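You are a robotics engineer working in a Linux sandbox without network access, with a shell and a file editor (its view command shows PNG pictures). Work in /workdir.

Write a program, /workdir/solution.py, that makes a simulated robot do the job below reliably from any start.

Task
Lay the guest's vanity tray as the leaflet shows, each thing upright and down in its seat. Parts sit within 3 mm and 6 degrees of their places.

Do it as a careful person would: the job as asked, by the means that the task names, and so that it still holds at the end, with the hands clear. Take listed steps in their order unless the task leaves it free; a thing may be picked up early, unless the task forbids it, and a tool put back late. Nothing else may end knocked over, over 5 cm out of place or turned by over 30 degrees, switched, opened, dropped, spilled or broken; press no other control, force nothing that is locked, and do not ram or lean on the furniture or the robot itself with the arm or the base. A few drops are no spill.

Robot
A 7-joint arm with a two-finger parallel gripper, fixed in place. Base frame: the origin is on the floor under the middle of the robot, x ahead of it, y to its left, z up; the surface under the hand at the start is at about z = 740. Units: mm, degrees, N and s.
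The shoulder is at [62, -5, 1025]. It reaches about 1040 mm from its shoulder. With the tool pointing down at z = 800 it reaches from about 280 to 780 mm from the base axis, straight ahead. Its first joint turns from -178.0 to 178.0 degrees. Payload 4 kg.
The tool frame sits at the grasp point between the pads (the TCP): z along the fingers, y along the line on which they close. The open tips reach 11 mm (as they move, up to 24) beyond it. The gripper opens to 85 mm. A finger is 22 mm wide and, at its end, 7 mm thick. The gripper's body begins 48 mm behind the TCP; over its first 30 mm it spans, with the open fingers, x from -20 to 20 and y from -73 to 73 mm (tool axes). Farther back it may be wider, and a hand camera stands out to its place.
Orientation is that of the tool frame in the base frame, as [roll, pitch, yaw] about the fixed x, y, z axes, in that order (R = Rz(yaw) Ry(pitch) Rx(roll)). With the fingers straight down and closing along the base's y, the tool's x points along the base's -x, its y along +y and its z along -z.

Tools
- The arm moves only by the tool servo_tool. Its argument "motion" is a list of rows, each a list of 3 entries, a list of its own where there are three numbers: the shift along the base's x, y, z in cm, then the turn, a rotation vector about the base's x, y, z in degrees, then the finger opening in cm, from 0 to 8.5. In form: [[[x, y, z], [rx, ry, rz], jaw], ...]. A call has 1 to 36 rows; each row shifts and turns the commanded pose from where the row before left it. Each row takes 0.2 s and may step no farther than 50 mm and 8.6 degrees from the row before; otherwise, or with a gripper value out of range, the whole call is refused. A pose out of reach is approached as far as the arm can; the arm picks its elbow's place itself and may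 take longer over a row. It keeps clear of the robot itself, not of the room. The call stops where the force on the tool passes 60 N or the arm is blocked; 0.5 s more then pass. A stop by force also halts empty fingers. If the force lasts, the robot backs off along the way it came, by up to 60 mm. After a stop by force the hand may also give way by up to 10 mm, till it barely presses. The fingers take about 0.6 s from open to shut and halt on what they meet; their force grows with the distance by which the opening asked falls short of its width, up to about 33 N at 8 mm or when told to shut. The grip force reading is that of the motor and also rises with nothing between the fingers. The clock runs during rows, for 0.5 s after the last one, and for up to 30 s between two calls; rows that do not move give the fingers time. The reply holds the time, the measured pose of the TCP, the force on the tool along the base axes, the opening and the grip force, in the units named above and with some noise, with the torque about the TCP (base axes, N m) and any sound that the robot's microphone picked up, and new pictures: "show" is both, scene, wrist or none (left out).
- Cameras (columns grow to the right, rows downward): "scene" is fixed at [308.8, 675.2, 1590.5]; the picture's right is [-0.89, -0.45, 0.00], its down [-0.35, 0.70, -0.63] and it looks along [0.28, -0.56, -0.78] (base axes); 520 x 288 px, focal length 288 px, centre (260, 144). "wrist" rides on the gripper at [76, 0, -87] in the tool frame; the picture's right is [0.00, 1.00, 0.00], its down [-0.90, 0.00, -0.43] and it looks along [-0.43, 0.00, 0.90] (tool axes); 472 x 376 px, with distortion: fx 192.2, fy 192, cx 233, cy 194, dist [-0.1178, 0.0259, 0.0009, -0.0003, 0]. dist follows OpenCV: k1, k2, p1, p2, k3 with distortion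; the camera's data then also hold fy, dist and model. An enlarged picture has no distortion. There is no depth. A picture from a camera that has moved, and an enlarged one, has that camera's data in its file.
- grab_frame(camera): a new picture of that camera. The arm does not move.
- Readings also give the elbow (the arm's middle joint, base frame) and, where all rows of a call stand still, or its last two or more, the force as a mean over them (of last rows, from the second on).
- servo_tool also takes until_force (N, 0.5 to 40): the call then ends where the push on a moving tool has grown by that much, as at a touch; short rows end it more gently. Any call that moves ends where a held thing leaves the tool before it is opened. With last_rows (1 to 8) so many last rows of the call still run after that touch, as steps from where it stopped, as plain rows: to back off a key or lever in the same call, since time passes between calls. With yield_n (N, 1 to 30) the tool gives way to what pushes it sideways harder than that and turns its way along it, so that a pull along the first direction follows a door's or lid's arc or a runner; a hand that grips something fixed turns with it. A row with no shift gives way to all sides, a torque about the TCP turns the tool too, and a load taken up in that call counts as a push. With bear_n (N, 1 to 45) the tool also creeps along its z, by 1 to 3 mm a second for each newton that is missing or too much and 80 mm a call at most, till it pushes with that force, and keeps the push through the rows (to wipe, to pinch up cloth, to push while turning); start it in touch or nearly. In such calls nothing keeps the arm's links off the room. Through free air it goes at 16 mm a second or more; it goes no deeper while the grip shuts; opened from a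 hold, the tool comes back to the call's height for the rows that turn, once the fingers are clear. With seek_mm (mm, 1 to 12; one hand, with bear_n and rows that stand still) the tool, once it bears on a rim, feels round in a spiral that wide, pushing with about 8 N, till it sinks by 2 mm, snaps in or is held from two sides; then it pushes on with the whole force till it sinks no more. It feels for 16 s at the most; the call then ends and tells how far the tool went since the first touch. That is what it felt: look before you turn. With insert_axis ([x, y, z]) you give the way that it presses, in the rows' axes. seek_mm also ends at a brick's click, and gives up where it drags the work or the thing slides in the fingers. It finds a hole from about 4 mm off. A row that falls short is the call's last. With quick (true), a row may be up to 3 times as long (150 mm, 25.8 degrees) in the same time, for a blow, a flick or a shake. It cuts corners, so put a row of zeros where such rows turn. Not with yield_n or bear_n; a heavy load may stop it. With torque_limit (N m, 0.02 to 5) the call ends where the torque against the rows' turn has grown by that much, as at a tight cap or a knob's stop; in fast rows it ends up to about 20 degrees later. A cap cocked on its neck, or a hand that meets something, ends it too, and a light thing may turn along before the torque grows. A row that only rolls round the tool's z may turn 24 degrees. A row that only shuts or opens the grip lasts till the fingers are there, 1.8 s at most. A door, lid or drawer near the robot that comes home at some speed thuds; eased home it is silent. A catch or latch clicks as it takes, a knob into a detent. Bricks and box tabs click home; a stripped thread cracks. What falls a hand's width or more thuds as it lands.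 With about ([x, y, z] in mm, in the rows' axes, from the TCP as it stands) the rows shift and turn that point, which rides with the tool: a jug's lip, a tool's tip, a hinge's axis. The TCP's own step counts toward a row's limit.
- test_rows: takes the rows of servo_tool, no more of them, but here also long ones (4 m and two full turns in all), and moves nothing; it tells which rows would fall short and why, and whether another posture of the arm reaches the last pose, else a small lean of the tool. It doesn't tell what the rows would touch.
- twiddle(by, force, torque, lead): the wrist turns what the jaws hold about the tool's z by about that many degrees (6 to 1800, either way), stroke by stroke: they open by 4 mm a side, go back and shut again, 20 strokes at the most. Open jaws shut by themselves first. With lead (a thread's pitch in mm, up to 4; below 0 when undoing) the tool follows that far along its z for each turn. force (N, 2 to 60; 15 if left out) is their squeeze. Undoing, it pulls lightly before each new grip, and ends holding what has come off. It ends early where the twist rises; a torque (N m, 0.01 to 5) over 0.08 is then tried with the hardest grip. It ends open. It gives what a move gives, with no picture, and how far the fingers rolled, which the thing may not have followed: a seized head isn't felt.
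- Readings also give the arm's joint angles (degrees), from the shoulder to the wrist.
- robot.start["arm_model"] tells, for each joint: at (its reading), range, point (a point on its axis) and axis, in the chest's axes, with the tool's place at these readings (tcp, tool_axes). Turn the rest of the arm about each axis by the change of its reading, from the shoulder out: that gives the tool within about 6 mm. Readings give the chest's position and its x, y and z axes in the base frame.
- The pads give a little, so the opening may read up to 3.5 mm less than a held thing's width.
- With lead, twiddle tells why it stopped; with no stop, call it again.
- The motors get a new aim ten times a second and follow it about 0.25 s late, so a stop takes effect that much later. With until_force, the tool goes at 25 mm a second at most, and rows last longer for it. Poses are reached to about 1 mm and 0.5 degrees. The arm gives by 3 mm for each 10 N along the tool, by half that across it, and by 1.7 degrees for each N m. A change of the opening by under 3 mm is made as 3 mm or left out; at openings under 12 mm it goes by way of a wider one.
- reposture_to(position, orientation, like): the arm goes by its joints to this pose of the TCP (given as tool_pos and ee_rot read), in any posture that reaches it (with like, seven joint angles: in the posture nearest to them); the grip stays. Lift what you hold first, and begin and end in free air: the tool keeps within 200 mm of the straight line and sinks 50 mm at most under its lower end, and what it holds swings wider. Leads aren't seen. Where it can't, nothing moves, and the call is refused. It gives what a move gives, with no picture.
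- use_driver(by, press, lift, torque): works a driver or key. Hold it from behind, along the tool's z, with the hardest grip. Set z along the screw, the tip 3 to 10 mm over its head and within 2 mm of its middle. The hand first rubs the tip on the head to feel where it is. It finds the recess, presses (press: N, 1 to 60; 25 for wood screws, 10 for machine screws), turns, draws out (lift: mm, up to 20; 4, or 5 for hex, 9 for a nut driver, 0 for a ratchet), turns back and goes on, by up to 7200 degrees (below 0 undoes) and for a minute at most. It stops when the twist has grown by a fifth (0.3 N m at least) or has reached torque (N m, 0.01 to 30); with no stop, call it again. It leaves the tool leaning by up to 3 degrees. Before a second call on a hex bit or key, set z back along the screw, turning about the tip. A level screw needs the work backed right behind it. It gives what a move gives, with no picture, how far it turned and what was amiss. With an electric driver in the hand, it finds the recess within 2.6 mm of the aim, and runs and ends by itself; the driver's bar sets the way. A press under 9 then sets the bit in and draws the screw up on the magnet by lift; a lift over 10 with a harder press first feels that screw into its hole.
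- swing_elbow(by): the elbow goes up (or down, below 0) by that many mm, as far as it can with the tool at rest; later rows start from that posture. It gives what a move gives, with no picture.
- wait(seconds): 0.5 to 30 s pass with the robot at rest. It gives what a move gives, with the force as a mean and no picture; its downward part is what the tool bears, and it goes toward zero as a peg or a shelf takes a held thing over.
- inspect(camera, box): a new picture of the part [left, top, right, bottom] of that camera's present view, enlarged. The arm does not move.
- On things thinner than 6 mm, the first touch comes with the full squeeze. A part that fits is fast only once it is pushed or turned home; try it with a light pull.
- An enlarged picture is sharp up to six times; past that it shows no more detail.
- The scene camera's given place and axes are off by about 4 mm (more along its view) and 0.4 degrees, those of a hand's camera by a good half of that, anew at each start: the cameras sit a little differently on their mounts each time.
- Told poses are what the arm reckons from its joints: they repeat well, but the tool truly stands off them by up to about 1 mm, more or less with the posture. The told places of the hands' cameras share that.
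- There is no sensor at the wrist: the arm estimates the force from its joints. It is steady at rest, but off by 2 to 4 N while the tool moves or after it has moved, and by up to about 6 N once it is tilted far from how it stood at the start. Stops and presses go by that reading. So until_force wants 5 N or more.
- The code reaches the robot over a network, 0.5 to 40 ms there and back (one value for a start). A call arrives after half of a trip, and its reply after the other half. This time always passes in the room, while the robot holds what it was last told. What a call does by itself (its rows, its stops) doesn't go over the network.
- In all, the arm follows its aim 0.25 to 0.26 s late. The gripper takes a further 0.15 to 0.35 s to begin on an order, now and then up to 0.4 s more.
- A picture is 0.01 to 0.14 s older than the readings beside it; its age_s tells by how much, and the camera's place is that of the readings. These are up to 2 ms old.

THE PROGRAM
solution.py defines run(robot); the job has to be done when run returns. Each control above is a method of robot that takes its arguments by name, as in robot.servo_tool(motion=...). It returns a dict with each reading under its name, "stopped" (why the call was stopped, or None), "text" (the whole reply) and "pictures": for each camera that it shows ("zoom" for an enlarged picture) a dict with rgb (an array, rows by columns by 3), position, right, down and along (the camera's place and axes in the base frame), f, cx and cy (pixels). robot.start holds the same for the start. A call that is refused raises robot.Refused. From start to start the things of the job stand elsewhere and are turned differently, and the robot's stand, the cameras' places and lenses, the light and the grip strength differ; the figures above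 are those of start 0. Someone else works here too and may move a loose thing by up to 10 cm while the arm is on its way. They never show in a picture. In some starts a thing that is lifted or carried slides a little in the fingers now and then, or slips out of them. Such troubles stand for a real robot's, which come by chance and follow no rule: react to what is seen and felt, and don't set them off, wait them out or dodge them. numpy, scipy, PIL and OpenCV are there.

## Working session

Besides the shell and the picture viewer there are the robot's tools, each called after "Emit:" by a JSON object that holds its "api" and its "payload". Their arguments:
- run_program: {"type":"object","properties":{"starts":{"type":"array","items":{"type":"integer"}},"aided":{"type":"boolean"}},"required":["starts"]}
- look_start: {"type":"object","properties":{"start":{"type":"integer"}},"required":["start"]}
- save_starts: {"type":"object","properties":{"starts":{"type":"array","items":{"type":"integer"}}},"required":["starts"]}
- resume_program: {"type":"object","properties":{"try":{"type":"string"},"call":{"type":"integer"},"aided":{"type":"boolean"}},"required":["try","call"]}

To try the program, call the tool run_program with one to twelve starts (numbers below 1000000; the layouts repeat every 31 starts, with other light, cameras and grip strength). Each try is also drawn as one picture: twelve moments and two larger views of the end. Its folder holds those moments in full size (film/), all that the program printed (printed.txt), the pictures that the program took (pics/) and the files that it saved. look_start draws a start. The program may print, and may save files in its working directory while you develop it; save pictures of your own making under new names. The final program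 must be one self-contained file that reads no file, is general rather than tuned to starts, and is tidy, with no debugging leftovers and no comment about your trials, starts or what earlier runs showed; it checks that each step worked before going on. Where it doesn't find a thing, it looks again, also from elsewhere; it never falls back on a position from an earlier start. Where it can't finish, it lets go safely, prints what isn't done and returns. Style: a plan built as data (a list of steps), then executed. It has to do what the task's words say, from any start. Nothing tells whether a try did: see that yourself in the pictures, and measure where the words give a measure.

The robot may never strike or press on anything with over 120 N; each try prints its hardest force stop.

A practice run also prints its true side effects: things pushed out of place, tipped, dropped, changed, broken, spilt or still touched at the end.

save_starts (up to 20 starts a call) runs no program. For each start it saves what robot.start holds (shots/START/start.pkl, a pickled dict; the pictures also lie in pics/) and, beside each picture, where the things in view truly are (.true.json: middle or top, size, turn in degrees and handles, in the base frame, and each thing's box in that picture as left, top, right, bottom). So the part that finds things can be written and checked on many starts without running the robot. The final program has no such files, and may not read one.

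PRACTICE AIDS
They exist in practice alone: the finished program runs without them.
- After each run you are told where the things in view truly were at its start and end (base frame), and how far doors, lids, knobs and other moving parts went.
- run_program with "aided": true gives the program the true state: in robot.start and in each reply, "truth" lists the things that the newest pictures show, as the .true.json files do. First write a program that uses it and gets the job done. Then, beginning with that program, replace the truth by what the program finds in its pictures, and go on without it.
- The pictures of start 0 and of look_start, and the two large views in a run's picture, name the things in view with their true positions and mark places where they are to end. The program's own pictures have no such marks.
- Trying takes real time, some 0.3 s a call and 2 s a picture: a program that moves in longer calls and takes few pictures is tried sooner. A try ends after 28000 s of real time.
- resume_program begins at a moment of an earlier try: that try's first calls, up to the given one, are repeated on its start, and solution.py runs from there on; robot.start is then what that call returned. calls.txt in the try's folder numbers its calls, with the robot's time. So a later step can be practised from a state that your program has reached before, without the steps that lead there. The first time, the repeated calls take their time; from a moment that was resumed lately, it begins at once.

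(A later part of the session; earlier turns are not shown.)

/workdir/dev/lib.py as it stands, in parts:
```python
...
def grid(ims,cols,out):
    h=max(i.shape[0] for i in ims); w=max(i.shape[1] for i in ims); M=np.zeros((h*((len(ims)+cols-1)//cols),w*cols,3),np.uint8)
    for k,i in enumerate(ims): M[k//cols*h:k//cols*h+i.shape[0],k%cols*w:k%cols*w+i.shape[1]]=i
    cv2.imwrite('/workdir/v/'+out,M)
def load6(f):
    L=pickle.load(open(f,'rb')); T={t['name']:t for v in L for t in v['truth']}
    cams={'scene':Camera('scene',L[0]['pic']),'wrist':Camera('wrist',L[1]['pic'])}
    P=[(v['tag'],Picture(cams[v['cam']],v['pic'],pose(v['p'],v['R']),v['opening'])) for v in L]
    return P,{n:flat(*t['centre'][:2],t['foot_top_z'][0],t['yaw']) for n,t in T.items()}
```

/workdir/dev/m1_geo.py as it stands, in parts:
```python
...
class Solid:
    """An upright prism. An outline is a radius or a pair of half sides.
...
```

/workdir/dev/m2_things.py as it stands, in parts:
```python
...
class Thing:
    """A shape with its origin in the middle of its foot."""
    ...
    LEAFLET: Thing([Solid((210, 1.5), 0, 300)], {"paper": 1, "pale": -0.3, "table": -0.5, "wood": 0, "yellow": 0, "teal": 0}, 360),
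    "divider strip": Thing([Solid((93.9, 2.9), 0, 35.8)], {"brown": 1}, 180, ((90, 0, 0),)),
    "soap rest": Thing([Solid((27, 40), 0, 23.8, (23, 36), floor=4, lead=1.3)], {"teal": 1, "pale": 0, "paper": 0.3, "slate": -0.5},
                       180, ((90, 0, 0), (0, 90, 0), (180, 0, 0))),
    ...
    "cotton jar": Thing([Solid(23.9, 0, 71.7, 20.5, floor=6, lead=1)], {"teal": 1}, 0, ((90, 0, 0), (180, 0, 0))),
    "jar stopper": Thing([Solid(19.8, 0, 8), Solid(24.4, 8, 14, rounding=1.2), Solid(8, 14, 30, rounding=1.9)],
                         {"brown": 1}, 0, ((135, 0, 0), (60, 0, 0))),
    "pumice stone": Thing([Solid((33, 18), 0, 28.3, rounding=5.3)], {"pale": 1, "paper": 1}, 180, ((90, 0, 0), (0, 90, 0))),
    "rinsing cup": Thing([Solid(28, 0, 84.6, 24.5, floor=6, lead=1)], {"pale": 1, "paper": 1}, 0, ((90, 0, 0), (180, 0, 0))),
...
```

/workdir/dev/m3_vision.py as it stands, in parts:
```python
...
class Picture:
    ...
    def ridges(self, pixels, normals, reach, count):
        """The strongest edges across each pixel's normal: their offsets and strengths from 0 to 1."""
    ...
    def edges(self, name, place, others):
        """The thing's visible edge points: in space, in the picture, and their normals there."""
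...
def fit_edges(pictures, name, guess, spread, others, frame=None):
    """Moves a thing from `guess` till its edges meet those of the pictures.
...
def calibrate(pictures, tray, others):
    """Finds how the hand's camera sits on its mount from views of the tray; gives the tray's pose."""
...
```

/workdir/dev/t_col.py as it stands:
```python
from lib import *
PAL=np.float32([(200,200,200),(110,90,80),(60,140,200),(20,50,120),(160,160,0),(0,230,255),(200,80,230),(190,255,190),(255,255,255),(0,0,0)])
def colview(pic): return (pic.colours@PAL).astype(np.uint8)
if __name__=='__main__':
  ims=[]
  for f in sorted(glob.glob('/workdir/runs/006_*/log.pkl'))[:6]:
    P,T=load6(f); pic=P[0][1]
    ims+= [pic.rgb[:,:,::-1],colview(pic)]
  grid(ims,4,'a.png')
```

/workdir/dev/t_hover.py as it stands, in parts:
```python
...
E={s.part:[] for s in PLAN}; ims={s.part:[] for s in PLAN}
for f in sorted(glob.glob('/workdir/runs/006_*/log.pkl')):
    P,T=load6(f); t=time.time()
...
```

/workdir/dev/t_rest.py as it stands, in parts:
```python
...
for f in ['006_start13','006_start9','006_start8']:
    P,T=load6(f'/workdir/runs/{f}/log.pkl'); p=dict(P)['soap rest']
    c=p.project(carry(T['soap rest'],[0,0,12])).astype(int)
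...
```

View /workdir/v/a.png

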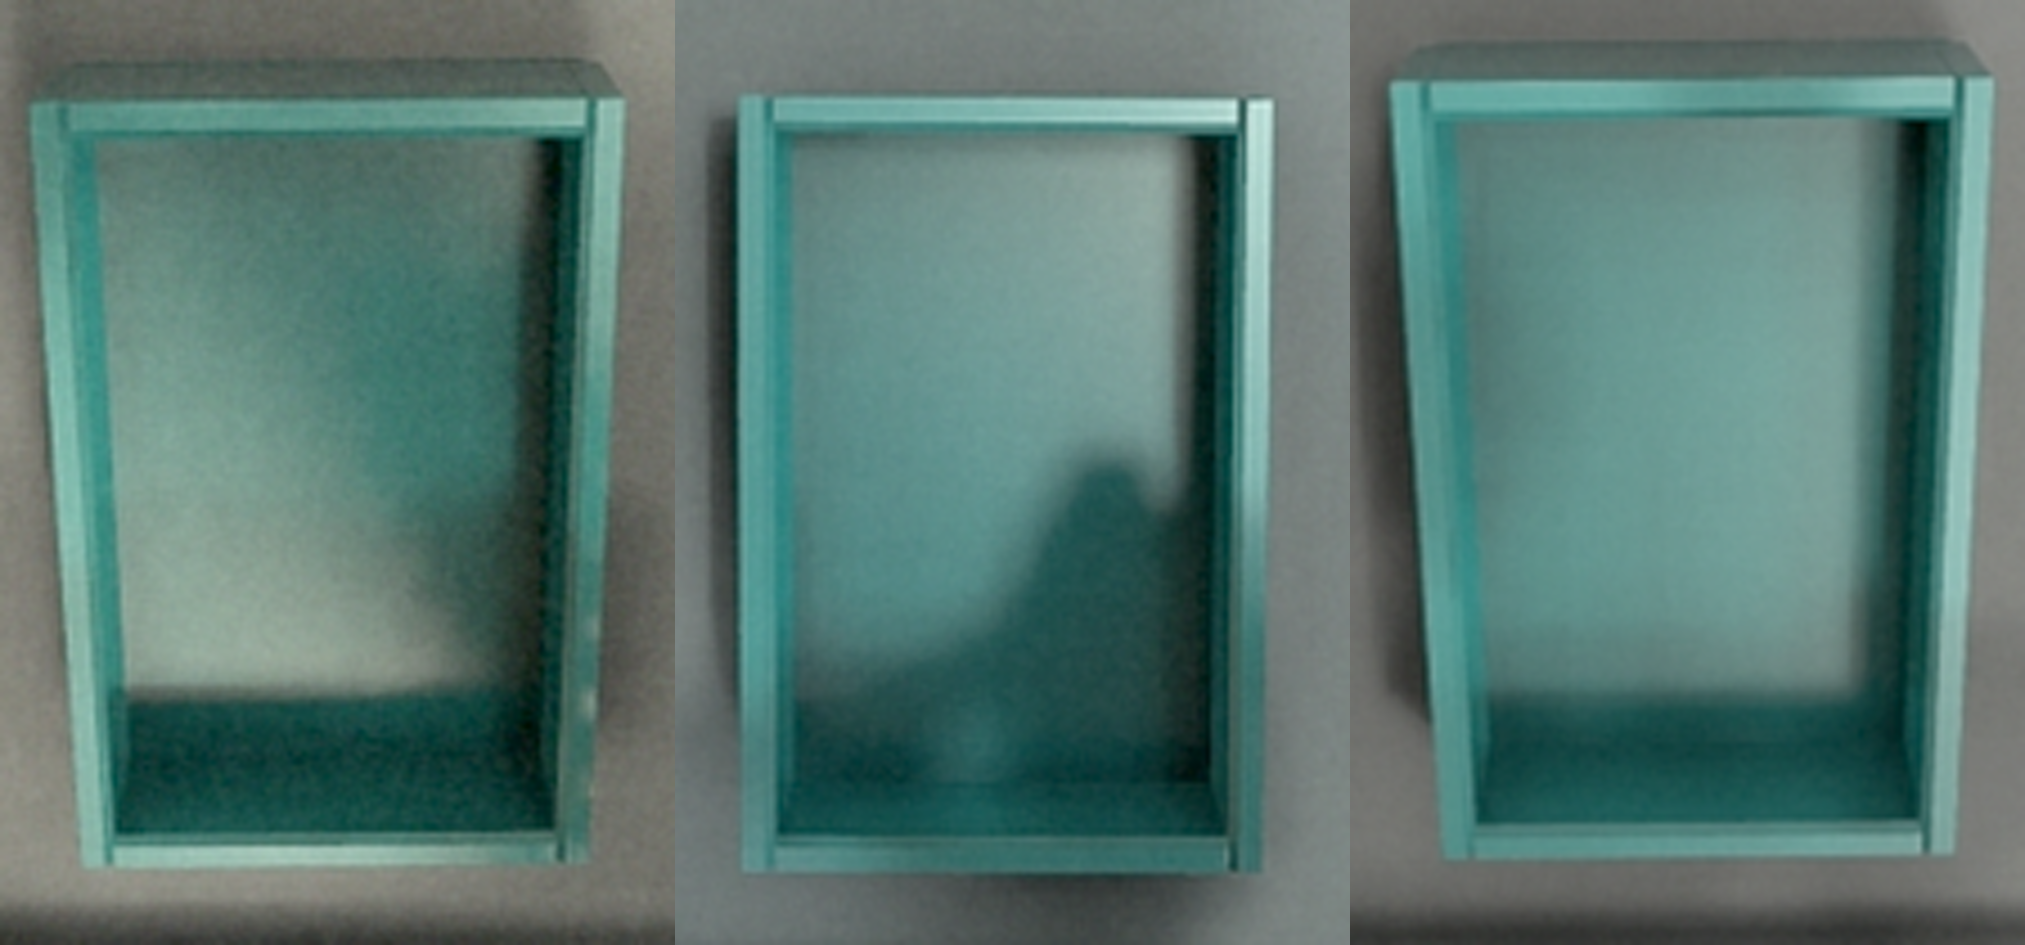

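```bash
cd /workdir/dev; cat > cal2.py <<'E'
from lib import *
np.set_printoptions(suppress=True,precision=2,linewidth=200)
D=[]
for f in sorted(glob.glob('/workdir/runs/006_*/log.pkl')):
    P,T=load6(f); K={n:p for n,p in T.items() if n in THINGS}
    calibrate([p for tag,p in P if tag=='tray'],T[TRAY],K); D.append((P,K))
def support(n,items):
    tot=[]
    for p,pl,K in items:
        Pn,uv,nn=p.edges(n,pl,{a:b for a,b in K.items() if a!=n})
        if len(Pn)<8: continue
        o,s=p.ridges(uv,nn,4,3); tot.append((s*np.exp(-.5*(o/.8)**2)).max(1).mean())
    return np.mean(tot)
def tune(n,make,x,steps):
    old=THINGS[n]; x=np.array(x,float)
    def setm(x): THINGS[n]=Thing(make(*x),old.colours,old.period,old.ways)
    setm(x)
    for rnd in range(3):
        items=[]
        for P,K in D:
            p=dict(P)[n]; ft=fit_edges([p],n,K[n],(1,1,0.1,0,0,1 if old.period else 0),K); items.append((p,ft.pose,K))
        for i in range(len(x)):
            ds=np.array(steps[i])*np.arange(-5,6)/(1+rnd); sc=[]
            for d in ds:
                y=x.copy(); y[i]+=d; setm(y); sc.append(support(n,items))
            x[i]+=ds[np.argmax(sc)]; setm(x)
            if rnd==0: print('   ',i,np.round(sc,3))
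        print(n,x,round(max(sc),3))
import sys
tune('soap rest',lambda a,b,h,c,d,fl,l:[Solid((a,b),0,h,(c,d),floor=fl,lead=l)],[27,40,23.4,23,36,5,0.6],[.2,.2,.4,.3,.3,1,.3])
tune('jar stopper',lambda r,h,ro,k,kh,kr:[Solid(19.8,0,8),Solid(r,8,h,rounding=abs(ro)),Solid(k,h,kh,rounding=abs(kr))],[24.4,14,1.2,8,30,1.9],[.2,.4,.3,.2,.5,.3])
tune('pumice stone',lambda a,b,h,r:[Solid((a,b),0,h,rounding=r)],[33,18,28,5.3],[.2,.2,.4,.5])
tune('divider strip',lambda a,b,h:[Solid((a,b),0,h)],[93.9,2.9,35.8],[.3,.1,.3])
E
python3 cal2.py; python3 -c "
import json,glob
for t in json.load(open(glob.glob('/workdir/shots/0/pics/*scene*true*')[0]))['things']: print(t)
"
```

```text
    0 [0.28 0.28 0.3  0.34 0.4  0.45 0.45 0.41 0.35 0.31 0.29]
    1 [0.31 0.31 0.33 0.36 0.41 0.45 0.45 0.42 0.38 0.34 0.32]
    2 [0.33 0.36 0.38 0.41 0.43 0.45 0.45 0.44 0.41 0.38 0.35]
    3 [0.49 0.47 0.42 0.39 0.4  0.45 0.52 0.54 0.49 0.46 0.47]
    4 [0.52 0.51 0.51 0.51 0.52 0.54 0.56 0.55 0.54 0.56 0.58]
    5 [0.55 0.57 0.59 0.59 0.59 0.58 0.58 0.56 0.55 0.53 0.51]
    6 [0.59 0.6  0.61 0.61 0.6  0.59 0.58 0.57 0.57 0.57 0.57]
soap rest [27.2 40.2 23.4 23.6 37.5  3.  -0.3] 0.609
soap rest [27.1  40.2  23.4  23.75 37.5   2.   -0.15] 0.641
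soap rest [27.1  40.13 23.4  23.75 37.5   2.33 -0.05] 0.642
    0 [0.29 0.34 0.38 0.42 0.46 0.46 0.43 0.38 0.33 0.27 0.22]
    1 [0.4  0.41 0.43 0.44 0.45 0.46 0.46 0.45 0.43 0.4  0.37]
    2 [0.43 0.41 0.43 0.44 0.46 0.46 0.46 0.45 0.39 0.39 0.38]
    3 [0.4  0.4  0.41 0.43 0.45 0.46 0.46 0.44 0.41 0.4  0.39]
    4 [0.47 0.46 0.46 0.47 0.46 0.46 0.45 0.45 0.44 0.44 0.44]
    5 [0.47 0.47 0.47 0.47 0.47 0.47 0.49 0.49 0.49 0.48 0.48]
jar stopper [24.4 14.4  1.2  8.  29.   2.2] 0.494
jar stopper [24.4  14.4   1.2   8.1  29.    2.05] 0.508
jar stopper [24.4  14.53  1.2   8.1  29.    2.05] 0.509
    0 [0.45 0.46 0.48 0.52 0.56 0.58 0.56 0.51 0.46 0.42 0.41]
    1 [0.3  0.37 0.47 0.57 0.61 0.58 0.48 0.36 0.28 0.23 0.22]
    2 [0.51 0.53 0.56 0.59 0.61 0.61 0.59 0.56 0.53 0.49 0.47]
    3 [0.39 0.44 0.5  0.56 0.6  0.61 0.61 0.59 0.56 0.52 0.46]
pumice stone [33.  17.8 28.   5.8] 0.611
pumice stone [33.1  17.8  28.    6.05] 0.662
pumice stone [33.17 17.8  28.13  6.22] 0.67
    0 [0.68 0.68 0.68 0.69 0.69 0.69 0.68 0.68 0.68 0.67 0.67]
    1 [0.69 0.73 0.75 0.75 0.73 0.69 0.62 0.56 0.49 0.41 0.34]
    2 [0.74 0.75 0.75 0.75 0.75 0.75 0.75 0.75 0.75 0.74 0.74]
divider strip [93.6  2.7 35.8] 0.753
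divider strip [93.6   2.65 35.8 ] 0.763
divider strip [93.6   2.62 35.9 ] 0.765
{'name': 'vanity tray', 'centre': [605.0, 93.0, 751.0], 'size': [204.0, 214.0, 22.0], 'yaw': -94.0, 'tilt': 0, 'foot_top_z': [740.0, 762.0], 'box': [222, 119, 300, 183]}
{'name': 'divider strip', 'centre': [573.0, 299.0, 762.0], 'size': [188.0, 6.0, 36.0], 'yaw': 172.0, 'tilt': 0, 'foot_top_z': [744.0, 780.0], 'box': [218, 177, 266, 212]}
{'name': 'soap rest', 'centre': [526.0, 396.0, 756.0], 'size': [54.0, 80.0, 24.0], 'yaw': -98.0, 'tilt': 0, 'foot_top_z': [744.0, 768.0], 'box': [223, 212, 256, 243]}
{'name': 'guest soap', 'centre': [645.0, 380.0, 760.0], 'size': [42.0, 68.0, 32.0], 'yaw': -98.0, 'tilt': 0, 'foot_top_z': [744.0, 776.0], 'box': [197, 195, 221, 217]}
{'name': 'lotion miniature', 'centre': [583.0, -188.0, 785.0], 'size': [26.0, 26.0, 82.0], 'yaw': -93.0, 'tilt': 0, 'foot_top_z': [744.0, 826.0], 'box': [293, 88, 301, 106]}
{'name': 'cotton jar', 'centre': [664.0, -286.0, 780.0], 'size': [48.0, 48.0, 72.0], 'yaw': -93.0, 'tilt': 0, 'foot_top_z': [744.0, 816.0], 'box': [283, 69, 294, 89]}
{'name': 'jar stopper', 'centre': [574.0, -282.0, 759.0], 'size': [49.0, 49.0, 30.0], 'yaw': -93.0, 'tilt': 0, 'foot_top_z': [744.0, 774.0], 'box': [301, 86, 312, 95]}
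{'name': 'pumice stone', 'centre': [507.0, -222.0, 758.0], 'size': [66.0, 36.0, 28.0], 'yaw': -93.0, 'tilt': 0, 'foot_top_z': [744.0, 772.0], 'box': [309, 95, 323, 111]}
{'name': 'rinsing cup', 'centre': [668.0, -192.0, 786.0], 'size': [56.0, 56.0, 85.0], 'yaw': -93.0, 'tilt': 0, 'foot_top_z': [744.0, 829.0], 'box': [272, 78, 286, 102]}
{'name': 'jar parts tray', 'centre': [591.0, -236.0, 746.0], 'size': [200.0, 250.0, 13.0], 'yaw': -93.0, 'tilt': 0, 'foot_top_z': [740.0, 753.0], 'box': [263, 75, 333, 121]}
```

```bash
cd /workdir/dev; python3 - <<'E'
s=open('m2_things.py').read()
s=s.replace("Solid((27, 40), 0, 23.8, (23, 36), floor=4, lead=1.3)","Solid((27.1, 40.1), 0, 23.5, (23.7, 37.3), floor=3)")
s=s.replace("Solid(24.4, 8, 14, rounding=1.2), Solid(8, 14, 30, rounding=1.9)","Solid(24.4, 8, 14.4, rounding=1.2), Solid(8.1, 14.4, 29.5, rounding=2)")
s=s.replace("Solid((33, 18), 0, 28.3, rounding=5.3)","Solid((33.1, 17.8), 0, 28.1, rounding=6.1)")
s=s.replace("Solid((93.9, 2.9), 0, 35.8)","Solid((93.7, 2.7), 0, 35.8)")
open('m2_things.py','w').write(s)
E
cat > t_col2.py <<'E'
from t_col import *
ims=[]
for f in sorted(glob.glob('/workdir/runs/006_*/log.pkl'))[:6]:
    P,T=load6(f); P[1][1].colours; pic=dict(P)['rinsing cup']
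    ims+= [pic.rgb[:,:,::-1],colview(pic)]
grid(ims,4,'a.png')
E
python3 t_col2.py; cat base0.py; python3 -c "
import pickle
s=pickle.load(open('/workdir/shots/0/start.pkl','rb')); print(list(s)); print({k:(v if k!='rgb' else v.shape) for k,v in s['pictures']['wrist'].items()})"
```

```text
import numpy as np, pickle
from scipy.spatial.transform import Rotation as Rot
def Rz(a): return Rot.from_euler('z',a,degrees=True).as_matrix()
def Ry(a): return Rot.from_euler('y',a,degrees=True).as_matrix()
def tool_R(psi,lean=0):
    return Rz(psi)@Ry(-lean)@np.diag([1.,-1,-1])
class A:
    def __init__(s,robot):
        s.r=robot; s.last=robot.start; s.jaw=85; s.log=[]
    @property
    def p(s): return np.array(s.last['tool_pos'],float)
    @property
    def R(s): return Rot.from_euler('xyz',s.last['ee_rot'],degrees=True).as_matrix()
    def go(s,p,R=None,jaw=None,step=35,**kw):
        if jaw is not None: s.jaw=jaw
        if R is None: R=s.R
        d=np.array(p,float)-s.p; w=Rot.from_matrix(R@s.R.T).as_rotvec(degrees=True)
        n=int(max(1,np.ceil(np.linalg.norm(d)/step),np.ceil(np.linalg.norm(w)/7)))
        rows=[[list(d/n/10),list(w/n),s.jaw/10]]*n
        s.last=s.r.servo_tool(motion=rows,**kw)
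        print('go',np.round(p,1),'->',s.last['tool_pos'],s.last['ee_rot'],s.last['joint angles'],s.last['force'],s.last['opening'],s.last['stopped'],s.last['t'])
        return s.last
    def shot(s,tag,box=None,cam='wrist'):
        if box is None:
            r=s.r.grab_frame(camera=cam); pic=r['pictures'][cam]
        else:
            r=s.r.inspect(camera=cam,box=box); pic=r['pictures']['zoom']
        s.log.append(dict(tag=tag,pic=pic,cam=cam,p=s.p,R=s.R,opening=s.last['opening'],truth=r.get('truth'),keys=list(r.keys()),text=r['text']))
    def save(s): pickle.dump(s.log,open('log.pkl','wb'))
    def view(s,target,dist,psi,lean):
        R=tool_R(psi,lean)
        along=R@np.array([-0.43,0,0.903]); c=np.array(target)-dist*along
        s.go(c-R@np.array([76,0,-87.]),R)
['stopped', 'text', 't', 'tool_pos', 'ee_rot', 'force', 'ft_torque', 'opening', 'grip_force', 'joint angles', 'elbow', 'chest position', 'chest axes', 'pictures', 'arm_model']
{'position': array([ 387.4,  -94.8, 1100.9]), 'right': array([-2.1e-03,  1.0e+00, -1.0e-04]), 'down': array([0.9023, 0.0019, 0.4311]), 'along': array([ 4.311e-01,  8.000e-04, -9.023e-01]), 'f': 192.2, 'cx': 233.0, 'cy': 194.0, 'fy': 192.0, 'dist': array([-0.1178,  0.0259,  0.0009, -0.0003,  0.    ]), 'model': 'radial', 'age_s': 0.031, 'rgb': (376, 472, 3)}
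```

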